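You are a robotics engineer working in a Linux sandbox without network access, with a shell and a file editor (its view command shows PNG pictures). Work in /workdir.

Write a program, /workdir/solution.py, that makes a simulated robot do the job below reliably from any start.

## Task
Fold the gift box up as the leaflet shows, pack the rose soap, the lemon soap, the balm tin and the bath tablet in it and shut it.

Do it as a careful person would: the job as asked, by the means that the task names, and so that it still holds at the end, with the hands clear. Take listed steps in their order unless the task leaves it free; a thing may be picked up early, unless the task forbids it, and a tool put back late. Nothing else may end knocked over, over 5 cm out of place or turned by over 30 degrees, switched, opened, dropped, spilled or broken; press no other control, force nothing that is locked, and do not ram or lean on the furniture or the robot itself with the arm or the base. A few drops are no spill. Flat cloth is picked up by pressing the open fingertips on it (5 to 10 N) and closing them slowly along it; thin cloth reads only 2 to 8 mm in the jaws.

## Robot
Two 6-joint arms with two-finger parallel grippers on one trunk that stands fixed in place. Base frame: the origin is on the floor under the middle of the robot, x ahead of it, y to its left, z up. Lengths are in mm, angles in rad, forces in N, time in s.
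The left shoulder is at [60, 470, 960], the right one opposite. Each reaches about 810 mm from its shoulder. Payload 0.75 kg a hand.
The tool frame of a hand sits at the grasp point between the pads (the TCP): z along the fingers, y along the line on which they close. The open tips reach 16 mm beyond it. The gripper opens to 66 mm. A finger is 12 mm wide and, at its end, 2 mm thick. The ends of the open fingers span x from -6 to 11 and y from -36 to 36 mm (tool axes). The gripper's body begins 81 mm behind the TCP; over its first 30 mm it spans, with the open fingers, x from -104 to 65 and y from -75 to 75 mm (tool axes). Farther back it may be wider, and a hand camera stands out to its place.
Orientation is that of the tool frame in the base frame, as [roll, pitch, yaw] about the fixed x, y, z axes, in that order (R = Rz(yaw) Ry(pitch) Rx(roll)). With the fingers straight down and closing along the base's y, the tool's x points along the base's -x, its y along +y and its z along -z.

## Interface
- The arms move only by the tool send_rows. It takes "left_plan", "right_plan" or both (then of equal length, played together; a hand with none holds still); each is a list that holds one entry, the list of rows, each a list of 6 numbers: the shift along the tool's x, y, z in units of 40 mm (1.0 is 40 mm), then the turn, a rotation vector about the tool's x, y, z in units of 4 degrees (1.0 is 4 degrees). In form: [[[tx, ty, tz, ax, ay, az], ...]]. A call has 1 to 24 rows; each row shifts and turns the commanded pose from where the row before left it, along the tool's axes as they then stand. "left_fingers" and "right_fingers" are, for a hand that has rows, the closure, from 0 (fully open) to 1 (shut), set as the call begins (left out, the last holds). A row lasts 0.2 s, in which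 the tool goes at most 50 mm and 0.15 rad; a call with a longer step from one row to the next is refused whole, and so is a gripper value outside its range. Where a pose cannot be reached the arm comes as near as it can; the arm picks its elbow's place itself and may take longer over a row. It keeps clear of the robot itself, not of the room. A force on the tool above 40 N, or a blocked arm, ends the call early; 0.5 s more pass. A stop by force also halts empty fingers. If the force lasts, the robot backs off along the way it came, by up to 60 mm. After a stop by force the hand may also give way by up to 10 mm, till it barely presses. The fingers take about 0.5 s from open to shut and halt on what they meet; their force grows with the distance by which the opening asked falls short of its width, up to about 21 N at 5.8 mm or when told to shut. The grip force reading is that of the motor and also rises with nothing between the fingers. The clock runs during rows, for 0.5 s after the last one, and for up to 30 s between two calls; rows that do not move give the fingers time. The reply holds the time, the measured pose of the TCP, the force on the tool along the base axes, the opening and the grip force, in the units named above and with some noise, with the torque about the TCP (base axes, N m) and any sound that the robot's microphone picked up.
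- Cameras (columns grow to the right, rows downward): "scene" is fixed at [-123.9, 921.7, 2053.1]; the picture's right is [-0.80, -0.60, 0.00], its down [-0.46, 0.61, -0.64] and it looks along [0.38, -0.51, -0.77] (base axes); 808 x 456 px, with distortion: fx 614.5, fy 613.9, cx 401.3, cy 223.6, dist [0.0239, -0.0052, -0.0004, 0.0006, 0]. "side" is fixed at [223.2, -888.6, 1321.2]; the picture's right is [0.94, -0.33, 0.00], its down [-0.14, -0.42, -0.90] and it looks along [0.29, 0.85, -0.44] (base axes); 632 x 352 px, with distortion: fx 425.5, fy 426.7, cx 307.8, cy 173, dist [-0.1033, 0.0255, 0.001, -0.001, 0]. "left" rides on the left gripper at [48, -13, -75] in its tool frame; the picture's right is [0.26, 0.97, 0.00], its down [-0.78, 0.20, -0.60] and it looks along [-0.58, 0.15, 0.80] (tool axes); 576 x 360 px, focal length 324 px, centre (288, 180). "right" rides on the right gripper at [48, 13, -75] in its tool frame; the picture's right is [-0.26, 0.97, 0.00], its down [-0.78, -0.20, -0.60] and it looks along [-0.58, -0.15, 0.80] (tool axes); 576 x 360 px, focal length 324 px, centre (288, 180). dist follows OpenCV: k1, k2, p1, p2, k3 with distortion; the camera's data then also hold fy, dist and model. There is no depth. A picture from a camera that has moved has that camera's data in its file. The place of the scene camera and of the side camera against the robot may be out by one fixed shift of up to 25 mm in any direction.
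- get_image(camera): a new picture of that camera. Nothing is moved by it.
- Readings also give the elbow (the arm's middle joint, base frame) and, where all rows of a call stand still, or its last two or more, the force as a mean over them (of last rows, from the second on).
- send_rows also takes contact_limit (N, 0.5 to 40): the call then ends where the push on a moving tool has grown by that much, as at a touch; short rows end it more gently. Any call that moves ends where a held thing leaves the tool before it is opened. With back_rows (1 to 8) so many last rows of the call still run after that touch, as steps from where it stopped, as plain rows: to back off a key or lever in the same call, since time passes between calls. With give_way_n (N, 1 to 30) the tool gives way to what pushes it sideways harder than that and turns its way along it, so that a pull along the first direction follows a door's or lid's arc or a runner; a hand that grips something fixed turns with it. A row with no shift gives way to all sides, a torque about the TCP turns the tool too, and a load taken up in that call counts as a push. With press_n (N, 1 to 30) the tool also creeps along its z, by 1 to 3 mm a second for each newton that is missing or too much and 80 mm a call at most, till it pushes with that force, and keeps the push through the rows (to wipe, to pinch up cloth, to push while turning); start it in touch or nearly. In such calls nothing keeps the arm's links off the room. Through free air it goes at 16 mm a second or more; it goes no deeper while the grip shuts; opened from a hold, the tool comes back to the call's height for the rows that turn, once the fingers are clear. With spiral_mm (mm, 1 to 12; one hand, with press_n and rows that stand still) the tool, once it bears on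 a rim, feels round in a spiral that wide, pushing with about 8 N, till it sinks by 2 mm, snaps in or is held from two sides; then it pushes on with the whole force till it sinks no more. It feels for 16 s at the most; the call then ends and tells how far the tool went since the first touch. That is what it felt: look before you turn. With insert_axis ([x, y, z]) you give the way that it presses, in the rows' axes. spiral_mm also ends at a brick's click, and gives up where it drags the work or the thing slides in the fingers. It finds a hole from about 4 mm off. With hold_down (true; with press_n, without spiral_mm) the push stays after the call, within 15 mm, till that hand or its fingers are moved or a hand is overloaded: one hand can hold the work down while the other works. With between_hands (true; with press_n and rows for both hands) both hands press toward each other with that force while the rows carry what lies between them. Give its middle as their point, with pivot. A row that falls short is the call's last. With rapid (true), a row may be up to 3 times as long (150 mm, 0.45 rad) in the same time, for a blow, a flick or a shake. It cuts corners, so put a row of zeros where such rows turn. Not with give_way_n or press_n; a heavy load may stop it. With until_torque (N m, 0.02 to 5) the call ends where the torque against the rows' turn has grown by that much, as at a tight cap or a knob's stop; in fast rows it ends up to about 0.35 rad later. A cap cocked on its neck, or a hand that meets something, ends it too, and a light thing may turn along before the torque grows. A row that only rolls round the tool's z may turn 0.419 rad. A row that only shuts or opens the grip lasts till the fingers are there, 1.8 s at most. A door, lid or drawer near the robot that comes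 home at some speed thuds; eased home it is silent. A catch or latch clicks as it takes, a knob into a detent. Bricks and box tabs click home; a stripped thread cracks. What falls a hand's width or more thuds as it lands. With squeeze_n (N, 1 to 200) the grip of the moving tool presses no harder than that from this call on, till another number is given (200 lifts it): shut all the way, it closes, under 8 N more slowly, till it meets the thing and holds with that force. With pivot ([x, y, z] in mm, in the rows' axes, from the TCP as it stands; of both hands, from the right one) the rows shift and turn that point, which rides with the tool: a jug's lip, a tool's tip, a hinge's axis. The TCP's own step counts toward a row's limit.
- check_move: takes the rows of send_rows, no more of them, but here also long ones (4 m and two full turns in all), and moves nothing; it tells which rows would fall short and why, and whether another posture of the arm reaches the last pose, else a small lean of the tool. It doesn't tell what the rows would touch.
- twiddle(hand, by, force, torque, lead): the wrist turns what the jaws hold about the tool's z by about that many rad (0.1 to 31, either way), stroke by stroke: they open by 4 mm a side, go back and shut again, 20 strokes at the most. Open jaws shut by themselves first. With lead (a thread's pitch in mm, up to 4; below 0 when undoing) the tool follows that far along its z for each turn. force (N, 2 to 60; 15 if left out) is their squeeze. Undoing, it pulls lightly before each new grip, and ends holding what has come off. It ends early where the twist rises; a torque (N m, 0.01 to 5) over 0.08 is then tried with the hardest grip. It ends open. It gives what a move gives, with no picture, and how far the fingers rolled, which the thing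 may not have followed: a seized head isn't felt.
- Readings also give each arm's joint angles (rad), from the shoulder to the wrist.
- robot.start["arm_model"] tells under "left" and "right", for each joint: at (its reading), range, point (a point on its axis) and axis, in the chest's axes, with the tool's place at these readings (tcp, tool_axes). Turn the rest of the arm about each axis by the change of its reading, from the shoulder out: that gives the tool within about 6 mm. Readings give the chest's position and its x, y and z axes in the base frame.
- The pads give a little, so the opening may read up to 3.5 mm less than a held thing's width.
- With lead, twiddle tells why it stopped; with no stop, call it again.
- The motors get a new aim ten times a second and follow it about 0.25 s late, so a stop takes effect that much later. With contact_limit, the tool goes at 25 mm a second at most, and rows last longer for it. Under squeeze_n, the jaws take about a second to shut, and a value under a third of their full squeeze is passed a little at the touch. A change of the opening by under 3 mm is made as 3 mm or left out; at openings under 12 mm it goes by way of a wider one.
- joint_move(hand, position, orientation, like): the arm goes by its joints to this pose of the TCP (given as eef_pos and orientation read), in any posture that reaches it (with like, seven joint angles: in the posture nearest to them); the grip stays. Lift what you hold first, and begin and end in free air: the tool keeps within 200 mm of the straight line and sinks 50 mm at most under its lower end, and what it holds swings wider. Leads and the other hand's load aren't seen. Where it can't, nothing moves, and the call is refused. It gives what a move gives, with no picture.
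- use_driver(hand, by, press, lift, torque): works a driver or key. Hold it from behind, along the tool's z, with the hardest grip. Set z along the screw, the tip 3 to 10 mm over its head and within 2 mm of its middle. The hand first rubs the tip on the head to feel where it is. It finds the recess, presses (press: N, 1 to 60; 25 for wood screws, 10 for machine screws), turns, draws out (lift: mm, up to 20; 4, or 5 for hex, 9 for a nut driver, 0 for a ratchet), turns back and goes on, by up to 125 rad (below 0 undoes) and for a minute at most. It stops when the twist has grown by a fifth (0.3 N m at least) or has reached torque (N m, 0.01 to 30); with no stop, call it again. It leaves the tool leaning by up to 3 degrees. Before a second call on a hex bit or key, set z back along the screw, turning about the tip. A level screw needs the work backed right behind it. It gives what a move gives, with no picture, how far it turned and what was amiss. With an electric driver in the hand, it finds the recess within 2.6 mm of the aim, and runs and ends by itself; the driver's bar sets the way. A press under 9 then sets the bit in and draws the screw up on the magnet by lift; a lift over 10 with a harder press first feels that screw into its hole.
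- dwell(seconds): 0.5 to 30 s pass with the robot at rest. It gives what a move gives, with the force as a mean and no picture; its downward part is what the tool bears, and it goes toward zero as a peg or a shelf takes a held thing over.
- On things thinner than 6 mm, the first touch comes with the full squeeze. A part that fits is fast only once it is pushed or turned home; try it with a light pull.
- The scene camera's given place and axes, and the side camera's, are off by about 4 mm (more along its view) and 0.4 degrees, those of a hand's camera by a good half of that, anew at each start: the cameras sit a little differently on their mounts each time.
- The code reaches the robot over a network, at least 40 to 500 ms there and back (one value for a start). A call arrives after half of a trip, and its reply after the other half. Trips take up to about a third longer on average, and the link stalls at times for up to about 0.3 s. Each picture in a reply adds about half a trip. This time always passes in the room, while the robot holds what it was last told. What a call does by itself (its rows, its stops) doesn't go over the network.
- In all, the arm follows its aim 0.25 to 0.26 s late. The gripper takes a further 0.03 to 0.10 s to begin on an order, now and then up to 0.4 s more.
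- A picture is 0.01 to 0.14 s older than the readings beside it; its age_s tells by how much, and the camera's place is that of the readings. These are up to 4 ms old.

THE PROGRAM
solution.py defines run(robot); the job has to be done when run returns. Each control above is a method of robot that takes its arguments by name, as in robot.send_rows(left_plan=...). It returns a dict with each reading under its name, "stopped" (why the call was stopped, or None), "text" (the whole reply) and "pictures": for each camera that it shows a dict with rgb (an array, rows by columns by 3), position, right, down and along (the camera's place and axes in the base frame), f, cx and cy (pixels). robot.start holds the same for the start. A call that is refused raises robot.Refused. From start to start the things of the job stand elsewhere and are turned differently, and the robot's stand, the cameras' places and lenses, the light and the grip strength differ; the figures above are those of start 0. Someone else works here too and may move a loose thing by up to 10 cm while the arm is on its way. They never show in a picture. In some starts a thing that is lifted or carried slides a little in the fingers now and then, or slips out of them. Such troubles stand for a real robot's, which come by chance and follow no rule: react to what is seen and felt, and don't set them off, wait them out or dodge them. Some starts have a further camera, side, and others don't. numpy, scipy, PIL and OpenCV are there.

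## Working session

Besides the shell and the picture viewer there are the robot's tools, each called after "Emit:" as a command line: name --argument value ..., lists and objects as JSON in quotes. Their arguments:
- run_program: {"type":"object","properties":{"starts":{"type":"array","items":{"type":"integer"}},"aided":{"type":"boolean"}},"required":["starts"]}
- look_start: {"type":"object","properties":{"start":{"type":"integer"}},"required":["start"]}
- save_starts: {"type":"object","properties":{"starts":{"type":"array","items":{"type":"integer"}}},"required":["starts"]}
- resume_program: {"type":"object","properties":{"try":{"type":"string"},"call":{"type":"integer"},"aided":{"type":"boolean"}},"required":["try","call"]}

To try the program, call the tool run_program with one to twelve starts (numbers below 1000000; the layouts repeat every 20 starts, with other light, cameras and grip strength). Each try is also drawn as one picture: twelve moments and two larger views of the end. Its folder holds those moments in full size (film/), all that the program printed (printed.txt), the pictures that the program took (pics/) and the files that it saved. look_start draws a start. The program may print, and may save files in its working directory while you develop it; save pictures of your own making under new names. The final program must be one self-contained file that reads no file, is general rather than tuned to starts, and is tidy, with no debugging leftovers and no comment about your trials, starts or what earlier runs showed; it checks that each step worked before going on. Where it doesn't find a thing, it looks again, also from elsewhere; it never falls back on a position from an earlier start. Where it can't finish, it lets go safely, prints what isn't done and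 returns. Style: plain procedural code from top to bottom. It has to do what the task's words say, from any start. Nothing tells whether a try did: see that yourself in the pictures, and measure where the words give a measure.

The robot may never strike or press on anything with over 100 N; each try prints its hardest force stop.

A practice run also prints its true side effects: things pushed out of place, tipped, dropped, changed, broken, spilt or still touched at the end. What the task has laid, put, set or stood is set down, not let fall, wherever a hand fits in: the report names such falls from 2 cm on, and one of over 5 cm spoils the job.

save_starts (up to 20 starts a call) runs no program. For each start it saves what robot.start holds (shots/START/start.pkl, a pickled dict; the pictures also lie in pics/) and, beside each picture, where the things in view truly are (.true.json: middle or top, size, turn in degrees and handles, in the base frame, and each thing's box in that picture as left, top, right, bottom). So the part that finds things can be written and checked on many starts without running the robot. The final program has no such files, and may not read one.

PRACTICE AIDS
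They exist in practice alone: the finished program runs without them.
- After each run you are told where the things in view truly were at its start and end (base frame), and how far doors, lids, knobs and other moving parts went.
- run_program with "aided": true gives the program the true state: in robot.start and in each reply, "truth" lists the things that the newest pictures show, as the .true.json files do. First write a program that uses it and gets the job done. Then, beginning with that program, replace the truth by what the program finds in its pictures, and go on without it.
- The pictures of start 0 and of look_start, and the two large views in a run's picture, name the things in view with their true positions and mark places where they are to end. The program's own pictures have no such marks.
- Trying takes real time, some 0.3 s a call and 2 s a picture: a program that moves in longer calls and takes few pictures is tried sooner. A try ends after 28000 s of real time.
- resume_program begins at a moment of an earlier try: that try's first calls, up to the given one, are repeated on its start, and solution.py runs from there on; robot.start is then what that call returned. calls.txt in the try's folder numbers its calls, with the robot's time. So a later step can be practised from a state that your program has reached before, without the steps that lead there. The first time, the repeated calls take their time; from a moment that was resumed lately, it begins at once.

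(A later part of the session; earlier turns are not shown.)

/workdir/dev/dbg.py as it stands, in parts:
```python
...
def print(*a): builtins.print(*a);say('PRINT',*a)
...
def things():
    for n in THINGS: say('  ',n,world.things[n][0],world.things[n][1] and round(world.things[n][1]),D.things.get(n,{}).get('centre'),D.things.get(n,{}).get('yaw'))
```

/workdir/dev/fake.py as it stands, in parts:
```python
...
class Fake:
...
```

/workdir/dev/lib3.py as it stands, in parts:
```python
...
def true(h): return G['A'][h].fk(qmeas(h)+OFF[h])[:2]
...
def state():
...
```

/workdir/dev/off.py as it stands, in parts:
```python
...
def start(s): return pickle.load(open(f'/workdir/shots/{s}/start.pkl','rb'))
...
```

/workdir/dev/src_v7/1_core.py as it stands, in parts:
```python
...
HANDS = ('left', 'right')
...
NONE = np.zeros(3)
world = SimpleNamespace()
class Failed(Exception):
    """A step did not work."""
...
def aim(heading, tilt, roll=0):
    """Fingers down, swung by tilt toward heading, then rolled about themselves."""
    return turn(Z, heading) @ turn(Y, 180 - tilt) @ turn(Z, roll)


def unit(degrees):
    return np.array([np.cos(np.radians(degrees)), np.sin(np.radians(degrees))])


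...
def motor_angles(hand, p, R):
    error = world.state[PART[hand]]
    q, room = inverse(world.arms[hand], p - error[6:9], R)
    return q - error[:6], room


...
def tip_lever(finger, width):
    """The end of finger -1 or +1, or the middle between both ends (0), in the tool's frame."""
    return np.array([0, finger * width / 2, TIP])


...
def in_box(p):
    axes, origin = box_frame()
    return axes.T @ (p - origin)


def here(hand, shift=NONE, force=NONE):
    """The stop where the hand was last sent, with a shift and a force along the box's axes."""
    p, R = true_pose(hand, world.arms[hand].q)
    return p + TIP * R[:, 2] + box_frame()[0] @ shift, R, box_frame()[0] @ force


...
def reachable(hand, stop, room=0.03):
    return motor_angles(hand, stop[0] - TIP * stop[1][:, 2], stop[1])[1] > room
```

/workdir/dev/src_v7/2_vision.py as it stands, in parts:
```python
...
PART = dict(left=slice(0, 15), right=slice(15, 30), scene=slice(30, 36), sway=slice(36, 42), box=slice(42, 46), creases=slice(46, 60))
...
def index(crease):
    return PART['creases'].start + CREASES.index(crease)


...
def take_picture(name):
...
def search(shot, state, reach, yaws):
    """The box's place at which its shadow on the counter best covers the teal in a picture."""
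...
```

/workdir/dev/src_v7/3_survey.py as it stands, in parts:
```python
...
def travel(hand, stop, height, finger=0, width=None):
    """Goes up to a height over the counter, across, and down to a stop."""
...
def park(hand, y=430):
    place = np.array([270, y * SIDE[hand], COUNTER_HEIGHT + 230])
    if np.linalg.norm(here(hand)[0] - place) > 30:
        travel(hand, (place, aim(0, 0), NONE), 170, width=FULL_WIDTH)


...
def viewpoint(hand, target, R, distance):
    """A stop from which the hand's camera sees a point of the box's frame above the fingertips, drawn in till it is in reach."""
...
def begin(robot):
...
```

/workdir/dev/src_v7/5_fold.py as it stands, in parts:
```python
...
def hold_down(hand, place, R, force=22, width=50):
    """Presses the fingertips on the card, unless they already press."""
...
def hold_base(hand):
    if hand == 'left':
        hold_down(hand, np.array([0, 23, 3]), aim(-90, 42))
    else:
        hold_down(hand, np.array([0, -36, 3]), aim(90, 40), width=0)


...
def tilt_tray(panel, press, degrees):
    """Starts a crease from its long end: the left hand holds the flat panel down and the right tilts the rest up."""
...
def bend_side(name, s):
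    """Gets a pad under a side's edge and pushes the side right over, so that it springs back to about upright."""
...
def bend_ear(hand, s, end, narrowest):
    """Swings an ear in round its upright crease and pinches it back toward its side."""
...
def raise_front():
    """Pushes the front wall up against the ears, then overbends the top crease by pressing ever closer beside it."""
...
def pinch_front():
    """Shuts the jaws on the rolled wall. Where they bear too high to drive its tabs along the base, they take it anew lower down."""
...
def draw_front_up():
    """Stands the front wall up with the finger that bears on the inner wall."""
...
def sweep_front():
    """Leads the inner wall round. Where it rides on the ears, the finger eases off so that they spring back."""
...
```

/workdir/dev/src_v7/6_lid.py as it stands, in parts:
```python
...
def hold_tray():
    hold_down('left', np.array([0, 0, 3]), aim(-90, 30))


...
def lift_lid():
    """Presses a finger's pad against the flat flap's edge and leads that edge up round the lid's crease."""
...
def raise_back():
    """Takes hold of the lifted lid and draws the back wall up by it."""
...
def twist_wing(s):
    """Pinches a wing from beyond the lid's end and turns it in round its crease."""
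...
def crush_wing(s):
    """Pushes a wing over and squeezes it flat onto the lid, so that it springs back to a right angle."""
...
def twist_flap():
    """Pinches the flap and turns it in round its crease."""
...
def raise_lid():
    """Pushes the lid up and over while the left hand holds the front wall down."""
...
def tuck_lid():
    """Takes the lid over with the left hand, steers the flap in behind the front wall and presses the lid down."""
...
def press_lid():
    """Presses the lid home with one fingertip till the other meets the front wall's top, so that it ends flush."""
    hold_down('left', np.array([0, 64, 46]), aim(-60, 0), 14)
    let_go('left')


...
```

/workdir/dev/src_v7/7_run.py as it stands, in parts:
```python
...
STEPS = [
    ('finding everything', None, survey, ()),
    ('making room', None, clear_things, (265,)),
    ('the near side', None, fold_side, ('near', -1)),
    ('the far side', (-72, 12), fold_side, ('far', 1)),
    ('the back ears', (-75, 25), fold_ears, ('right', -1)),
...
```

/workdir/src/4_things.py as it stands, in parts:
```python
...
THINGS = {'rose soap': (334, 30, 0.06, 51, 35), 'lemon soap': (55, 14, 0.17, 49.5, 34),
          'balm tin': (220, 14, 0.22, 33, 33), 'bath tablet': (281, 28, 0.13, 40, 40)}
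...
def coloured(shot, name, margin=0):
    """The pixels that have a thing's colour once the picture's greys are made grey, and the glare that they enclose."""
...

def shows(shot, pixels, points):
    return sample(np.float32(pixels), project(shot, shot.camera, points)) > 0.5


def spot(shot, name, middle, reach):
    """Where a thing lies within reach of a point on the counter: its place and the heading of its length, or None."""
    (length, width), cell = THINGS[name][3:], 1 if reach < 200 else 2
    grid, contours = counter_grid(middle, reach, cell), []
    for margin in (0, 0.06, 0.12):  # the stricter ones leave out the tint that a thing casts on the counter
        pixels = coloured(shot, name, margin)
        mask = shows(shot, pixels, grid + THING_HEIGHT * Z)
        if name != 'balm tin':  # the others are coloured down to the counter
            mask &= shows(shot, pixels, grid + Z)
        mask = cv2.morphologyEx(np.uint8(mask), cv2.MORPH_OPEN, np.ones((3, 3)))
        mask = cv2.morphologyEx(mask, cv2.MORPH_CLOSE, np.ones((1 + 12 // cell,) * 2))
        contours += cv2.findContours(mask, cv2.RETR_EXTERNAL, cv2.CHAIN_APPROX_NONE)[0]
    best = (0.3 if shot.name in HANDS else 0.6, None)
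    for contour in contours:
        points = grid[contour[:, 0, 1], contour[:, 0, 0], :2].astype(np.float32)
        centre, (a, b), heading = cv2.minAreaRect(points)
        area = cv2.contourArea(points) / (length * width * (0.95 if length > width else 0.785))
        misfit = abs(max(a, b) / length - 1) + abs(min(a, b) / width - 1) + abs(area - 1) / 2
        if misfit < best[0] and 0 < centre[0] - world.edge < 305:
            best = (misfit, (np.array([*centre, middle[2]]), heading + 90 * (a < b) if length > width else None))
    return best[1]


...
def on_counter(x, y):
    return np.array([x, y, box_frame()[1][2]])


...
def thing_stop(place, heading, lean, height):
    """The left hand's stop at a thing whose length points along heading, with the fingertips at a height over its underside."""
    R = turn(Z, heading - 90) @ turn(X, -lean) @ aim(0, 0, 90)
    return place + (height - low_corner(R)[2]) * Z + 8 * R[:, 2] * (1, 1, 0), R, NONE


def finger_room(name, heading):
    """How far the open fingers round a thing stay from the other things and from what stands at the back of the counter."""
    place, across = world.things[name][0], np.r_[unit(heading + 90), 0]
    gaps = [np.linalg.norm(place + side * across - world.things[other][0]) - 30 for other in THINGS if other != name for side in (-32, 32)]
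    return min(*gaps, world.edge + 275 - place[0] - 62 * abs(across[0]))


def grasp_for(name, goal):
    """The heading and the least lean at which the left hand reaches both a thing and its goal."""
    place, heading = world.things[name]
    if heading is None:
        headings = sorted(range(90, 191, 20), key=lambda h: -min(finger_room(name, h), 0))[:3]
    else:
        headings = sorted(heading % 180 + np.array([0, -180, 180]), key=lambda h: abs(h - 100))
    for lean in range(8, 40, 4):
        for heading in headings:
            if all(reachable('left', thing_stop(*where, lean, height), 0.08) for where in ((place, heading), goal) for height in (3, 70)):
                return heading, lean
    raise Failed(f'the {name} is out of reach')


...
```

View /workdir/v/a.png

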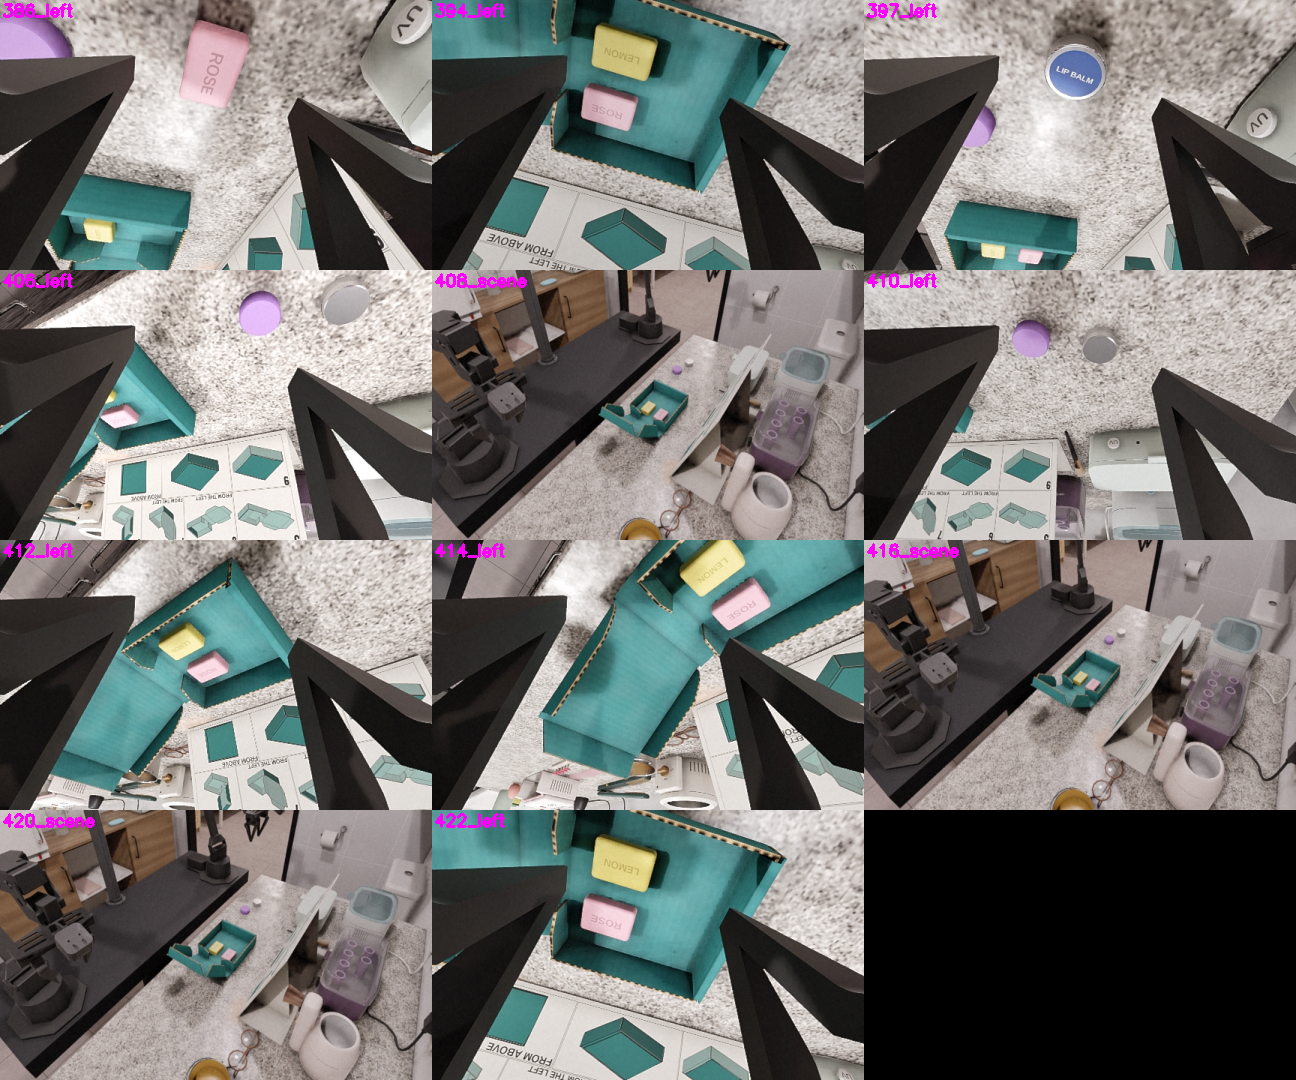

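```bash
cd /workdir && cat dev/t_stand.py | head -30; grep -n "def take_picture" -A28 src/2_vision.py; grep -n "def counter_grid" -A8 src/2_vision.py; grep -n "def camera_pose" -A16 src/2_vision.py;  grep -n "def project" -A22 src/2_vision.py
```

```text
import sys,glob,json,os,re,time
src=''.join(open(f).read() for f in sorted(glob.glob('/workdir/src/*.py'))).replace("    return best[1]\n\n\ndef find_edge","    return best\n\n\ndef find_edge")
exec(src)
EDGE={k:357 for k in(0,1,8,14,16)}|{k:307 for k in(12,15,19)}|{k:257 for k in(2,5,7,10,11,13,17,18)}|{k:207 for k in(3,4,6,9)}
def load(f):
    j=json.load(open(f[:-4]+'.json'));j['rgb']=cv2.imread(f)[...,::-1];name=f[:-4].split('_')[-1]
    world.robot=SimpleNamespace(get_image=lambda camera:{'pictures':{camera:j}})
    world.arms={name:SimpleNamespace(camera_axes=np.eye(3),camera_place=NONE)};globals()['inverse']=lambda *a:[0]
    s=take_picture(name);s.camera=(s.place,s.axes);return s
def job(a):
    f,names=a;world.edge=EDGE[int(re.search(r'start(\d+)',f)[1])%20];s=load(f);out=[]
    mid=np.array([world.edge+130,250,838.])
    for n in names:
        sc,r=spot_standing(s,n,mid,400);fl=spot(s,n,mid,400)
        out.append((f,n,sc,r,fl))
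    return out
if __name__=='__main__':
    from multiprocessing import Pool
    if sys.argv[1]=='pos':
        jobs=[(f,['balm tin']) for f in sorted(glob.glob('runs/134_start128/pics/*.png')) if 78<=int(os.path.basename(f)[:3])<=162]
        jobs+=[(f,['bath tablet']) for f in sorted(glob.glob('runs/134_start125/pics/*.png')) if 409<=int(os.path.basename(f)[:3])<=470]
        for o in Pool(6).map(job,jobs):
            f,n,sc,r,fl=o[0]
            if r or fl or sc>.8: print(f[-12:-4],n[:6],'%.2f'%sc,r and (r[0][:2].round().tolist(),round(r[1])),'flat',fl and fl[0][:2].round().tolist())
    else:
        fs=[f for d in sys.argv[2:] for f in sorted(glob.glob(f'runs/{d}/pics/*.png')) if f.endswith(('left.png','scene.png'))];t=time.time();n=0
        for o in Pool(6).map(job,[(f,list(THINGS)) for f in fs]):
            for f,nm,sc,r,fl in o:
                if r: n+=1;print(f[9:17],f[-12:-4],nm[:6],'%.2f'%sc,r[0][:2].round().tolist(),round(r[1]),'flat',fl and fl[0][:2].round().tolist())
        print(len(fs),'pictures',n,time.time()-t)
134:def take_picture(name):
135-    picture = world.robot.get_image(camera=name)['pictures'][name]
136-    rgb = cv2.GaussianBlur(np.asarray(picture['rgb'], np.float32), (0, 0), 0.7)
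137-    red, green, blue = cv2.split(rgb)
138-    shot = SimpleNamespace(name=name, rgb=rgb, light=green, place=np.array(picture['position'], float), axes=picture_axes(picture),
139-                           teal=(green + blue) / 2 - red - 1.5 * np.maximum(np.abs(green - blue) - 0.15 * green, 0),
140-                           focal=np.array([picture['f'], picture.get('fy', picture['f'])]), dist=picture.get('dist', [0] * 5),
141-                           centre=np.array([picture['cx'], picture['cy']]) - 0.5, size=np.array(green.shape[::-1]))
142-    shot.tan = (red - blue) / (green + 20)
143-    shot.card = np.where((shot.teal > 0.2 * (green + 8)) & (green > 25), 1, np.where(rgb.min(2) > 90, -1, 0)).astype(np.float32)
144-    if name in HANDS:
145-        arm = world.arms[name]
146-        R = shot.axes @ arm.camera_axes.T
147-        shot.q = inverse(arm, shot.place - R @ arm.camera_place, R)[0]
148-    return shot
149-
150-
151-def camera_pose(shot, state):
152-    error = state[PART[shot.name]]
153-    if shot.name == 'scene':
154-        return shot.place + error[:3], rot(error[3:]) @ shot.axes
155-    arm, (p, R) = world.arms[shot.name], true_pose(shot.name, shot.q, state)
156-    return p + R @ (arm.camera_place + error[9:12]), R @ rot(error[12:]) @ arm.camera_axes
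157-
158-
159-def project(shot, camera, points):
160-    local = (points - camera[0]) @ camera[1]
161-    x, y = np.moveaxis(local[..., :2] / np.maximum(local[..., 2:], 5), -1, 0)
162-    k1, k2, p1, p2, k3 = shot.dist
274:def counter_grid(middle, reach, cell):
275-    """Points on the counter's plane round a place: rows along x, columns along y."""
276-    steps = np.arange(-reach, reach + 1, cell)
277-    return middle + np.stack(np.meshgrid(steps, steps, [0], indexing='ij'), -1)[:, :, 0]
278-
279-
280-def search(shot, state, reach, yaws):
281-    """The box's place at which its shadow on the counter best covers the teal in a picture."""
282-    camera, cell = camera_pose(shot, state), 4
151:def camera_pose(shot, state):
152-    error = state[PART[shot.name]]
153-    if shot.name == 'scene':
154-        return shot.place + error[:3], rot(error[3:]) @ shot.axes
155-    arm, (p, R) = world.arms[shot.name], true_pose(shot.name, shot.q, state)
156-    return p + R @ (arm.camera_place + error[9:12]), R @ rot(error[12:]) @ arm.camera_axes
157-
158-
159-def project(shot, camera, points):
160-    local = (points - camera[0]) @ camera[1]
161-    x, y = np.moveaxis(local[..., :2] / np.maximum(local[..., 2:], 5), -1, 0)
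162-    k1, k2, p1, p2, k3 = shot.dist
163-    r = np.minimum(x * x + y * y, 1.5)
164-    scale = 1 + k1 * r + k2 * r ** 2 + k3 * r ** 3
165-    return np.stack([x * scale + 2 * p1 * x * y + p2 * (r + 2 * x * x),
166-                     y * scale + 2 * p2 * x * y + p1 * (r + 2 * y * y)], -1) * shot.focal + shot.centre
167-
159:def project(shot, camera, points):
160-    local = (points - camera[0]) @ camera[1]
161-    x, y = np.moveaxis(local[..., :2] / np.maximum(local[..., 2:], 5), -1, 0)
162-    k1, k2, p1, p2, k3 = shot.dist
163-    r = np.minimum(x * x + y * y, 1.5)
164-    scale = 1 + k1 * r + k2 * r ** 2 + k3 * r ** 3
165-    return np.stack([x * scale + 2 * p1 * x * y + p2 * (r + 2 * x * x),
166-                     y * scale + 2 * p2 * x * y + p1 * (r + 2 * y * y)], -1) * shot.focal + shot.centre
167-
168-
169-def sample(image, pixels):
170-    """The image at these pixels, zero outside it."""
171-    return cv2.remap(image, pixels.astype(np.float32), None, cv2.INTER_LINEAR)
172-
173-
174-def visible_rim(shot, state):
175-    """The rim points that should show: panel, place on the blank, pixel, outward normal there, and kind.
176-
177-    The kind is 0 for a plain outline, 1 where the cut shows beside the face, and 2 where only the cut shows.
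178-    """
179-    (Rs, ts), camera = panel_frames(state), camera_pose(shot, state)
180-    R, t, eye = Rs[RIM_PANEL], ts[RIM_PANEL], camera[0]
181-    out = np.einsum('nij,nj->ni', R, RIM_NORMAL)
```

```bash
cd /workdir && python3 - <<'E'
import cv2,numpy as np
ims=[]
for n,(x,y) in (('406',(461,45)),('410',(313,100))):
    im=cv2.imread(f'runs/142_start138/pics/{n}_left.png');y0=max(0,y-60)
    ims.append(cv2.resize(im[y0:y0+120,x-80:x+80],None,fx=3,fy=3,interpolation=cv2.INTER_NEAREST))
im=cv2.imread('runs/142_start138/pics/425_left.png');im2=cv2.imread('runs/142_start138/pics/429_left.png')
top=np.hstack(ims);bot=cv2.resize(np.hstack([im,im2]),(960,300))
cv2.imwrite('v/a.png',np.vstack([top,bot]))
E
```

```text
(no output)
```

View /workdir/v/a.png

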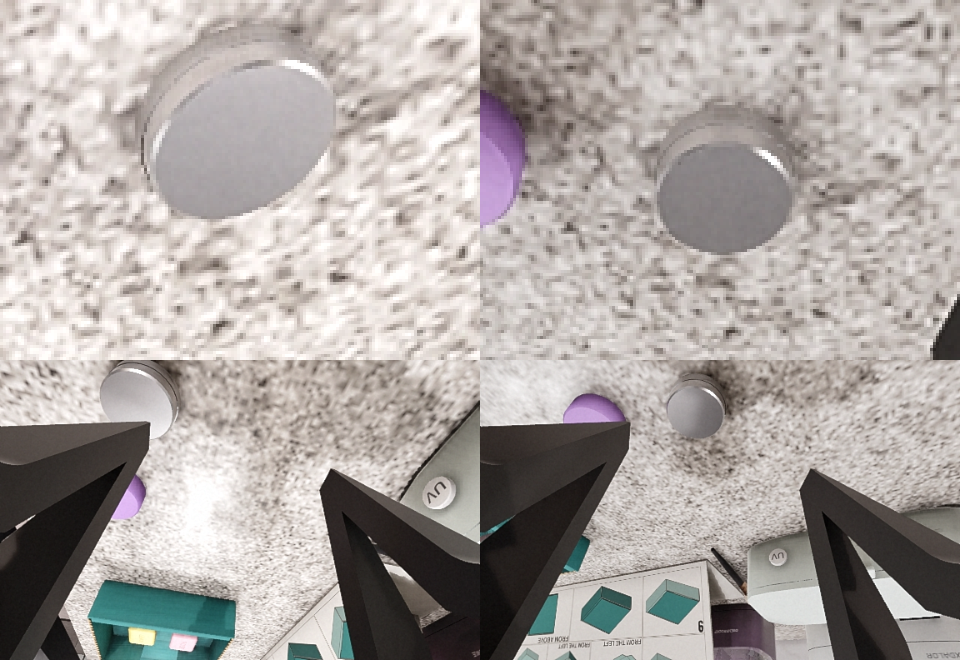

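```bash
cd /workdir && cat > dev/t_metal.py <<'E'
import sys,glob,json,os,re,time
exec(''.join(open(f).read() for f in sorted(glob.glob('/workdir/src/*.py'))))
EDGE={k:357 for k in(0,1,8,14,16)}|{k:307 for k in(12,15,19)}|{k:257 for k in(2,5,7,10,11,13,17,18)}|{k:207 for k in(3,4,6,9)}
def load(f):
    j=json.load(open(f[:-4]+'.json'));j['rgb']=cv2.imread(f)[...,::-1];name=f[:-4].split('_')[-1]
    world.robot=SimpleNamespace(get_image=lambda camera:{'pictures':{camera:j}})
    world.arms={name:SimpleNamespace(camera_axes=np.eye(3),camera_place=NONE)};globals()['inverse']=lambda *a:[0]
    s=take_picture(name);s.camera=(s.place,s.axes);return s
E
cat > /tmp/m1.py <<'E'
exec(open('/workdir/dev/t_metal.py').read())
def bare(shot,k):
    grain=cv2.blur(np.abs(shot.light-cv2.GaussianBlur(shot.light,(0,0),1.5)),(5,5))
    grey=(np.ptp(shot.rgb,axis=2)<0.18*shot.light)&(shot.light>60)
    return cv2.dilate(cv2.morphologyEx(np.uint8(grey&(grain<k*np.median(grain[grey]))),cv2.MORPH_OPEN,np.ones((5,5))),np.ones((5,5)))>0,grain,np.median(grain[grey])
ims=[]
for f in ['142_start138/pics/406','142_start138/pics/410','142_start138/pics/425','142_start138/pics/429','142_start135/pics/056','142_start135/pics/064']:
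    s=load(f'/workdir/runs/{f}_left.png');m,g,med=bare(s,0.3);print(f,med)
    im=s.rgb[...,::-1].clip(0,255).astype(np.uint8).copy();im[m]=im[m]*.5+(0,0,127);ims.append(im)
cv2.imwrite('/workdir/v/a.png',cv2.resize(np.vstack([np.hstack(ims[i:i+2]) for i in(0,2,4)]),None,fx=.85,fy=.85))
E
python3 /tmp/m1.py
```

```text
142_start138/pics/406 5.999402
142_start138/pics/410 5.2601066
142_start138/pics/425 4.0486574
142_start138/pics/429 4.372156
142_start135/pics/056 2.9359734
142_start135/pics/064 2.9462936
```

View /workdir/v/a.png

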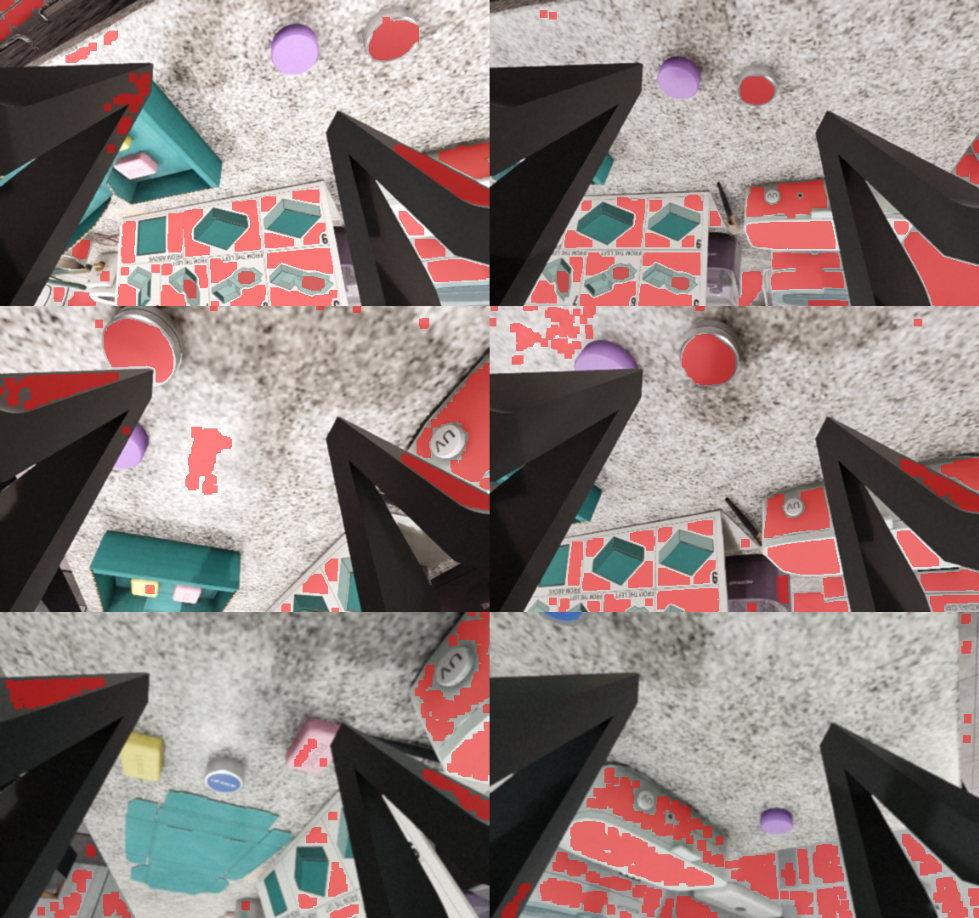

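```bash
cd /workdir && python3 - <<'E'
import re
p='src/4_things.py';s=open(p).read()
s=s.replace('''def shows(shot, pixels, points):''','''def bare_metal(shot, margin=0):
    """The pixels that are grey and far smoother than the speckled counter, like the tin's bottom."""
    grain = cv2.blur(np.abs(shot.light - cv2.GaussianBlur(shot.light, (0, 0), 1.5)), (5, 5))
    grey = (np.ptp(shot.rgb, axis=2) < 0.18 * shot.light) & (shot.light > 60)
    smooth = grey & (grain < (0.5 - 2 * margin) * np.median(grain[grey])) if grey.any() else grey
    return cv2.dilate(cv2.morphologyEx(np.uint8(smooth), cv2.MORPH_OPEN, np.ones((7, 7))), np.ones((5, 5))) > 0


def shows(shot, pixels, points):''')
s=s.replace('''def spot(shot, name, middle, reach):''','''def spot(shot, name, middle, reach, upturned=False):''')
s=s.replace('''        pixels = coloured(shot, name, margin)
''','''        pixels = bare_metal(shot, margin) if upturned else coloured(shot, name, margin)
''')
s=s.replace('''        if misfit < best[0] and 0 < centre[0] - world.edge < 305:
            best = (misfit, (np.array([*centre, middle[2]])''','''        if misfit < best[0] and 0 < centre[0] - world.edge < (262 if upturned else 305):
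            best = (misfit, (np.array([*centre, middle[2]])''')
open(p,'w').write(s)
E
cat > /tmp/m2.py <<'E'
exec(open('/workdir/dev/t_metal.py').read().replace("exec(''.join(open(f).read() for f in sorted(glob.glob('/workdir/src/*.py'))))","exec(''.join(open(f).read() for f in sorted(glob.glob('/workdir/src/*.py'))).replace('    return best[1]\\n\\n\\ndef postures','    return best\\n\\n\\ndef postures'))"))
def job(f):
    world.edge=EDGE[int(re.search(r'start(\d+)',f)[1])%20];s=load(f)
    return f,spot(s,'balm tin',np.array([world.edge+130,250,838.]),400,True)
if __name__=='__main__':
    from multiprocessing import Pool
    fs=[f for d in sys.argv[1:] for f in sorted(glob.glob(f'/workdir/runs/{d}/pics/*left.png'))];t=time.time()
    for f,(m,r) in Pool(6).map(job,fs):
        if r: print(f[14:26],f[-12:-9],'%.2f'%m,r[0][:2].round().tolist(),round(r[0][0]-EDGE[int(re.search(r'start(\d+)',f)[1])%20]))
    print(len(fs),time.time()-t)
E
python3 /tmp/m2.py '142_*' '134_*'
```

```text
142_start132 392 0.08 [471.0, 339.0] 164
142_start132 426 0.21 [429.0, -4.0] 122
142_start132 435 0.22 [427.0, -1.0] 120
142_start132 445 0.24 [427.0, 0.0] 120
142_start136 430 0.30 [445.0, 199.0] 88
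142_start138 394 0.19 [427.0, -3.0] 170
142_start138 406 0.27 [365.0, 338.0] 108
142_start138 410 0.10 [368.0, 338.0] 111
142_start138 422 0.24 [427.0, -4.0] 170
142_start138 429 0.20 [363.0, 345.0] 106
142_start138 431 0.28 [361.0, 338.0] 104
142_start138 433 0.07 [362.0, 336.0] 105
142_start138 435 0.09 [368.0, 338.0] 111
142_start138 441 0.20 [366.0, 338.0] 109
142_start138 451 0.24 [427.0, -4.0] 170
142_start138 458 0.13 [362.0, 345.0] 105
142_start138 460 0.28 [361.0, 338.0] 104
142_start138 462 0.06 [362.0, 336.0] 105
142_start138 464 0.17 [369.0, 338.0] 112
142_start138 470 0.27 [365.0, 338.0] 108
134_start121 068 0.28 [508.0, 62.0] 151
134_start123 414 0.29 [357.0, 302.0] 150
134_start134 405 0.21 [465.0, 259.0] 108
696 59.202165842056274
```

```bash
cd /workdir && cat > /tmp/r1.py <<'E'
import glob,json,pickle,sys
exec(''.join(open(f).read() for f in sorted(glob.glob('/workdir/src/*.py'))))
sys.path.insert(0,'/workdir/dev');from fake import Fake
EDGE={k:357 for k in(0,1,8,14,16)}|{k:307 for k in(12,15,19)}|{k:257 for k in(2,5,7,10,11,13,17,18)}|{k:207 for k in(3,4,6,9)}
rng=np.random.default_rng(0);tot=bad=0
for k in range(20):
    st=pickle.load(open(f'/workdir/shots/{k}/start.pkl','rb'));begin(Fake(st));world.edge=EDGE[k];T={}
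    for f in glob.glob(f'/workdir/shots/{k}/pics/*.true.json'):
        for t in json.load(open(f))['things']: T[t['name']]=t
    base={n:(on_counter(*T[n]['centre'][:2]),T[n]['yaw'] if 'soap' in n else None) for n in THINGS if n in T}
    for n in THINGS: base.setdefault(n,(on_counter(world.edge+100,400),None))
    b=0
    for i in range(200):
        n=list(THINGS)[i%4];world.things=dict(base);p=base[n][0]+np.r_[unit(rng.uniform(0,360))*rng.uniform(40,100),0]
        p[0]=np.clip(p[0],world.edge+25,world.edge+258)
        world.things[n]=p,base[n][1] and base[n][1]+rng.uniform(-30,30)
        try: grasp_for(n,(on_counter(world.edge+200,290),90))
        except Failed: b+=1
    tot+=200;bad+=b
    print(k,world.edge,b/2,[(int(v[0][0]),int(v[0][1])) for v in base.values()])
print(bad/tot)
E
python3 /tmp/r1.py
```

```text
0 357 2.5 [(555, 175), (451, 73), (529, 85), (468, 184)]
1 357 6.5 [(530, 163), (453, 98), (557, 72), (455, 170)]
2 257 0.0 [(444, 224), (360, 144), (444, 143), (351, 236)]
3 207 0.0 [(408, 237), (317, 146), (408, 141), (307, 236)]
4 207 0.0 [(393, 54), (304, -17), (404, -11), (320, 83)]
5 257 0.0 [(441, 216), (341, 139), (426, 142), (355, 224)]
6 207 0.0 [(400, 134), (323, 42), (392, 39), (321, 109)]
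7 257 0.0 [(425, 133), (355, 33), (439, 38), (354, 129)]
8 357 0.0 [(534, 239), (446, 140), (543, 137), (454, 218)]
9 207 0.0 [(404, 240), (296, 146), (387, 149), (288, 228)]
10 257 0.0 [(444, 124), (344, 48), (426, 37), (369, 122)]
11 257 0.0 [(429, 284), (345, 170), (458, 175), (348, 273)]
12 307 0.0 [(478, 231), (403, 150), (473, 131), (391, 241)]
13 257 0.0 [(442, 181), (366, 86), (450, 91), (340, 174)]
14 357 0.0 [(527, 222), (448, 119), (534, 134), (451, 233)]
15 307 15.5 [(501, 58), (409, -14), (491, -19), (410, 87)]
16 357 3.0 [(529, 217), (453, 136), (556, 129), (440, 241)]
17 257 0.5 [(450, 166), (354, 79), (437, 90), (374, 185)]
18 257 0.0 [(425, 254), (360, 174), (441, 183), (340, 270)]
19 307 11.0 [(497, 76), (409, -16), (485, -11), (422, 79)]
0.0195
```

View /workdir/runs/142_start139/film.png

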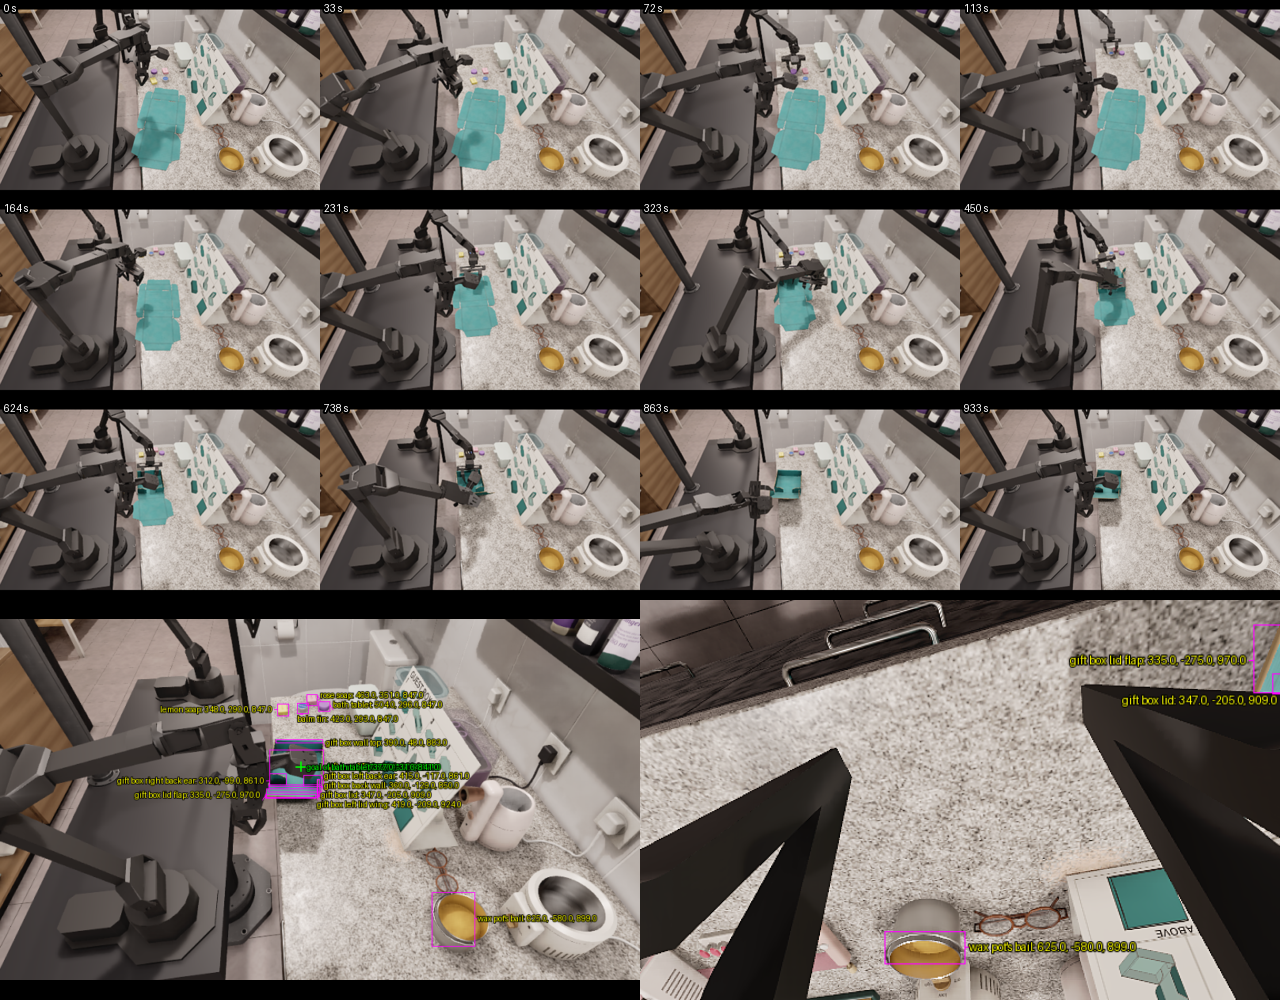

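```bash
cd /workdir && cat > dev/t_reach.py <<'E'
import glob,json,pickle,sys,itertools
exec(''.join(open(f).read() for f in sorted(glob.glob('/workdir/src/*.py'))))
sys.path.insert(0,'/workdir/dev');from fake import Fake
st=pickle.load(open('/workdir/shots/0/start.pkl','rb'))
worst=[9]
def plan(hand,stops,finger,width,step):
    for p,R,f in stops:
        q,room=motor_angles(hand,p-R@tip_lever(finger,width),R);worst[0]=min(worst[0],room)
    return [],dict(q=q,force=f,width=width)
def perform(*a,**k): pass
def grip(*a,**k): return 5
def felt_tip(hand,finger=0): return in_box(here(hand)[0])
def view(hand,target,R,distance=230,height=110,**o): travel(hand,viewpoint(hand,target,R,distance),height,width=66)
def setang(d):
    for k,v in d.items(): world.state[index(k)]=v
def expect(*a,**k): pass
def unsettle(*a,**k): pass
OPS={ 'far':(3,{'far':20},lambda:(hold_down('left',np.array([-15,23,3]),aim(-90,42)),bend_side('far',1))),
 'tiltfar':(3,{},lambda:tilt_tray('far',(93,55),44)),
 'bear':(4,{},lambda:(hold_base('left'),bend_ear('right',-1,-1,12),bend_ear('right',1,-1,12))),
 'fear':(5,{},lambda:(hold_base('right'),bend_ear('left',-1,1,12),bend_ear('left',1,1,12))),
 'tiltfr':(6,{},lambda:tilt_tray('front',(0,101),35)),
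 'front':(6,{'front':40,'top':62},lambda:(hold_base('right'),raise_front(),draw_front_up(),sweep_front(),pinch_front())),
 'lift':(7,{},lambda:(hold_tray(),lift_lid(),raise_back())),
 'twistw':(8,{'back':25,'lid':18},lambda:(hold_tray(),twist_wing(-1),twist_wing(1))),
 'crushw':(8,{'back':25,'lid':18,'near wing':52,'far wing':52},lambda:(hold_tray(),crush_wing(-1),crush_wing(1))),
 'flap':(10,{'back':22,'lid':19},lambda:(hold_tray(),twist_flap())),
 'flap2':(10,{'back':30,'lid':24},lambda:(hold_tray(),twist_flap())),
 'shut':(12,{'back':22,'lid':19},lambda:(raise_lid(),tuck_lid(),press_lid()))}
def observe(*a,**k): pass
def room(op,edge,dx,dy,yaw):
    k,ang,f=OPS[op];y,slack=STEPS[k][1]
    begin(Fake(st));world.edge=edge;setang(ang);world.state[PART['box']]=np.clip(390,edge+(90 if y>0 else 50),edge+140)+dx,y+dy,838,yaw
    for h in HANDS: park(h)
    worst[0]=9
    try: f()
    except Failed as e: pass
    return worst[0]
if __name__=='__main__':
  for op in sys.argv[1:] or OPS:
    s=STEPS[OPS[op][0]][1][1]
    out=[]
    for edge in (207,257,357):
        r={c:room(op,edge,c[0]*s,c[1]*s,c[2]*s/3) for c in itertools.product((-1,0,1),repeat=3)}
        w=min(r,key=r.get);out.append(f"{edge}: mid {r[0,0,0]:.2f} worst {r[w]:.2f} {w} bad {sum(v<-.02 for v in r.values())}")
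    print(op,s,' | '.join(out))
E
time python3 dev/t_reach.py
```

```text
far 12 207: mid 0.38 worst 0.28 (-1, 1, 1) bad 0 | 257: mid 0.36 worst 0.18 (1, 1, 1) bad 0 | 357: mid 0.27 worst 0.15 (0, 1, 1) bad 0
tiltfar 12 207: mid 0.28 worst 0.24 (1, -1, -1) bad 0 | 257: mid 0.24 worst 0.03 (1, -1, -1) bad 0 | 357: mid 0.15 worst 0.01 (0, -1, -1) bad 0
bear 25 207: mid 0.24 worst 0.20 (-1, -1, -1) bad 0 | 257: mid 0.29 worst 0.12 (1, 1, 1) bad 0 | 357: mid 0.31 worst 0.02 (1, 1, 1) bad 0
fear 12 207: mid 0.32 worst 0.16 (1, -1, -1) bad 0 | 257: mid 0.15 worst -0.01 (1, -1, -1) bad 0 | 357: mid 0.11 worst -0.10 (1, -1, -1) bad 3
tiltfr 22 207: mid 0.28 worst 0.23 (-1, -1, 1) bad 0 | 257: mid 0.28 worst 0.28 (-1, -1, -1) bad 0 | 357: mid 0.28 worst 0.28 (-1, -1, -1) bad 0
front 22 207: mid 0.41 worst 0.17 (1, -1, -1) bad 0 | 257: mid 0.25 worst 0.01 (1, -1, -1) bad 0 | 357: mid 0.18 worst -0.06 (1, -1, -1) bad 2
lift 16 207: mid 0.34 worst 0.19 (1, 1, 1) bad 0 | 257: mid 0.18 worst 0.03 (1, 1, 1) bad 0 | 357: mid 0.11 worst -0.04 (1, 1, 1) bad 1
twistw 25 207: mid 0.47 worst 0.19 (1, -1, -1) bad 0 | 257: mid 0.30 worst 0.02 (1, -1, -1) bad 0 | 357: mid 0.24 worst 0.01 (1, -1, 0) bad 0
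crushw 25 207: mid 0.47 worst 0.19 (1, -1, -1) bad 0 | 257: mid 0.30 worst 0.02 (1, -1, -1) bad 0 | 357: mid 0.24 worst 0.01 (1, -1, 0) bad 0
flap 30 207: mid 0.12 worst -0.14 (0, 0, -1) bad 3 | 257: mid 0.15 worst -0.11 (-1, 0, -1) bad 4 | 357: mid 0.16 worst -0.09 (-1, 1, -1) bad 3
flap2 30 207: mid 0.16 worst 0.09 (0, 1, 0) bad 0 | 257: mid 0.18 worst 0.03 (1, -1, 0) bad 0 | 357: mid 0.19 worst -0.01 (1, -1, -1) bad 0
shut 25 207: mid 0.18 worst 0.15 (-1, -1, -1) bad 0 | 257: mid 0.18 worst 0.00 (1, -1, -1) bad 0 | 357: mid 0.00 worst -0.23 (1, -1, -1) bad 10
real	0m9.413s
user	0m8.831s
sys	0m0.083s
```

```bash
cd /workdir && cat > /tmp/r2.py <<'E'
import sys;sys.argv=sys.argv[:1];__name__='x'
exec(open('/workdir/dev/t_reach.py').read())
np.set_printoptions(precision=2,suppress=True,linewidth=200)
def plan(hand,stops,finger,width,step):
    for p,R,f in stops:
        q,room=motor_angles(hand,p-R@tip_lever(finger,width),R);worst[0]=min(worst[0],room)
        if room<.09: print('   ',hand,in_box(p).round(),'%.2f'%room,q)
    return [],dict(q=q,force=f,width=width)
for a in (('flap',307,-13,16,-10),('flap',307,0,0,-5),('shut',357,0,0,0),('shut',357,15,-15,-5),('fear',357,12,-12,-4),('front',357,22,-22,-7)):
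    print(a,room(*a))
print(world.arms['right'].limits)
E
python3 /tmp/r2.py
```

```text
    right [  -5. -246.  126.] -0.11 [-0.62 -0.51  2.69 -2.63  0.04  1.53]
    right [  -5. -262.  103.] -0.07 [-0.58 -0.48  2.74 -2.71  0.08  1.68]
('flap', 307, -13, 16, -10) -0.10766217568002656
    right [  -5. -260.  105.] 0.04 [-0.44 -0.39  2.56 -0.59  0.19 -0.18]
('flap', 307, 0, 0, -5) 0.03669568344630972
    left [  0.  20. 116.] 0.00 [ 0.81  0.9   0.43 -0.08  1.89  0.79]
('shut', 357, 0, 0, 0) 0.0011197111854031998
    left [  0.  39. 103.] 0.06 [0.75 0.83 0.61 0.   1.7  0.67]
    left [-0. 27. 98.] 0.02 [0.77 0.89 0.51 0.   1.74 0.68]
    left [-0. 16. 93.] -0.01 [0.79 0.97 0.38 0.   1.79 0.7 ]
    left [-0. 18. 87.] 0.06 [0.77 0.86 0.61 0.04 1.64 0.68]
    left [-0. 27. 54.] 0.04 [ 0.79  0.94  0.57 -0.05  1.68  0.7 ]
    left [ 0. 26. 60.] -0.00 [ 0.8   1.01  0.41 -0.08  1.79  0.7 ]
    left [  0.  20. 116.] -0.14 [ 0.81  1.03  0.2  -0.09  1.99  0.69]
    left [  1.  62. 100.] 0.06 [ 0.75  0.84  0.6   0.    1.7  -0.38]
('shut', 357, 15, -15, -5) -0.13969793282663812
    left [120. 116.  60.] -0.10 [ 0.58  1.15  0.2   0.42  1.74 -0.94]
    left [120. 106.  10.] -0.07 [ 0.6   1.23  0.2   0.42  1.66 -0.96]
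    left [ 98. 110.  10.] 0.06 [ 0.61  1.01  0.62  0.42  1.46 -1.03]
    left [78. 50. 10.] 0.07 [ 0.74  1.01  0.64  0.31  1.27 -0.96]
    left [78. 46. 10.] 0.01 [ 0.73  1.09  0.47  0.31  1.35 -0.94]
    left [78. 50. 10.] 0.07 [ 0.74  1.01  0.64  0.31  1.27 -0.96]
('fear', 357, 12, -12, -4) -0.10375309920759264
    left [-0. 45. 35.] 0.07 [0.85 0.95 0.62 0.1  1.47 0.73]
    left [ 0. 49. 28.] -0.06 [0.89 1.17 0.2  0.   1.77 0.77]
    left [-0. 54. 22.] -0.04 [0.89 1.18 0.2  0.   1.76 0.76]
    left [ 0. 60. 17.] -0.02 [0.88 1.12 0.34 0.   1.69 0.76]
    left [ 0. 67. 15.] 0.00 [0.88 1.08 0.43 0.   1.64 0.76]
    left [ 0. 73. 14.] 0.02 [0.87 1.05 0.49 0.   1.6  0.75]
    left [ 0. 78. 13.] 0.01 [0.87 1.05 0.48 0.   1.61 0.75]
    left [-0. 47. 24.] -0.05 [0.89 1.18 0.2  0.   1.77 0.77]
    left [-0. 48. 14.] -0.04 [0.89 1.2  0.2  0.   1.75 0.77]
    left [ 0. 54. 14.] -0.03 [0.88 1.17 0.25 0.   1.73 0.76]
    left [ 0. 60. 14.] -0.01 [0.88 1.11 0.37 0.   1.67 0.76]
    left [ 0. 67. 14.] 0.00 [0.88 1.07 0.44 0.   1.63 0.75]
    left [ 0. 73. 14.] 0.02 [0.87 1.05 0.49 0.   1.6  0.75]
    left [ 0. 78. 13.] 0.01 [0.87 1.05 0.48 0.   1.61 0.75]
    left [ 0. 45. 24.] -0.05 [0.89 1.18 0.2  0.   1.77 0.77]
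    left [-0. 46. 14.] -0.04 [0.89 1.2  0.2  0.   1.75 0.77]
    left [ 0. 54. 14.] -0.03 [0.88 1.17 0.25 0.   1.73 0.76]
    left [ 0. 60. 14.] -0.01 [0.88 1.11 0.37 0.   1.67 0.76]
    left [ 0. 67. 14.] 0.00 [0.88 1.07 0.44 0.   1.63 0.75]
    left [ 0. 73. 14.] 0.02 [0.87 1.05 0.49 0.   1.6  0.75]
    left [ 0. 78. 13.] 0.01 [0.87 1.05 0.48 0.   1.61 0.75]
('front', 357, 22, -22, -7) -0.057524106031746666
[[-3.05  3.05]
 [-1.82  1.22]
 [ 0.03  3.11]
 [-3.05  3.05]
 [-1.83  2.2 ]
 [-3.05  3.05]]
```

```bash
cd /workdir && python3 - <<'E'
p='src/4_things.py';s=open(p).read()
old=s[s.index("    if heading is None:\n        headings"):s.index("    raise Failed(f'the {name} is out of reach')")]
new='''    if heading is None:
        headings = sorted(range(90, 191, 20), key=lambda h: -min(finger_room(name, h), 0))
    else:
        headings = sorted(heading % 180 + np.array([0, -180, 180]), key=lambda h: abs(h - 100))
    for choice, steepest, room in ((headings[:3], 36, 0.08), (headings, 44, 0.03)):
        for lean in range(8, steepest + 1, 4):
            for heading in choice:
                if all(reachable('left', thing_stop(*where, lean, height), room) for where in ((place, heading), goal) for height in (3, 70)):
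                    return heading, lean
'''
open(p,'w').write(s.replace(old,new))
E
sed -i 's/except Failed: b+=1/except Failed: b+=1;L.append((n[:4],int(p[0]),int(p[1]),world.things[n][1] and int(world.things[n][1])))/; s/^rng=/L=[];rng=/' /tmp/r1.py; echo "print(L)" >> /tmp/r1.py; python3 /tmp/r1.py | cut -c1-900 | awk '{if(NF>12&&NR<21)print $1,$2,$3;else print}'
```

```text
0 357 1.5 [(555, 175), (451, 73), (529, 85), (468, 184)]
1 357 2.5 [(530, 163), (453, 98), (557, 72), (455, 170)]
2 257 0.0 [(444, 224), (360, 144), (444, 143), (351, 236)]
3 207 0.0 [(408, 237), (317, 146), (408, 141), (307, 236)]
4 207 0.0 [(393, 54), (304, -17), (404, -11), (320, 83)]
5 257 0.0 [(441, 216), (341, 139), (426, 142), (355, 224)]
6 207 0.0 [(400, 134), (323, 42), (392, 39), (321, 109)]
7 257 0.0 [(425, 133), (355, 33), (439, 38), (354, 129)]
8 357 0.0 [(534, 239), (446, 140), (543, 137), (454, 218)]
9 207 0.0 [(404, 240), (296, 146), (387, 149), (288, 228)]
10 257 0.0 [(444, 124), (344, 48), (426, 37), (369, 122)]
11 257 0.0 [(429, 284), (345, 170), (458, 175), (348, 273)]
12 307 0.0 [(478, 231), (403, 150), (473, 131), (391, 241)]
13 257 0.0 [(442, 181), (366, 86), (450, 91), (340, 174)]
14 357 0.0 [(527, 222), (448, 119), (534, 134), (451, 233)]
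15 307 6.5 [(501, 58), (409, -14), (491, -19), (410, 87)]
16 357 1.5 [(529, 217), (453, 136), (556, 129), (440, 241)]
17 257 0.5 [(450, 166), (354, 79), (437, 90), (374, 185)]
18 257 0.0 [(425, 254), (360, 174), (441, 183), (340, 270)]
19 307 2.0 [(497, 76), (409, -16), (485, -11), (422, 79)]
0.00725
[('rose', 615, 131, -100), ('rose', 615, 178, -96), ('rose', 614, 129, -98), ('rose', 584, 217, -113), ('rose', 591, 153, -124), ('rose', 578, 102, -118), ('rose', 570, 78, -116), ('rose', 573, 88, -115), ('rose', 565, 55, -108), ('rose', 536, -12, -108), ('balm', 544, -102, None), ('balm', 561, -81, None), ('lemo', 458, -89, -112), ('rose', 565, 1, -108), ('rose', 506, -4, -107), ('rose', 553, 43, -105), ('rose', 562, -17, -93), ('balm', 511, -109, None), ('rose', 562, -18, -101), ('lemo', 449, -15, -121), ('lemo', 476, -72, -114), ('rose', 613, 190, -102), ('rose', 568, 128, -121), ('rose', 570, 171, -120), ('rose', 512, 101, -123), ('rose', 565, 118, -111), ('balm', 537, -96, None), ('rose', 563, 136, -113), ('rose', 548, 14, -98)]
```

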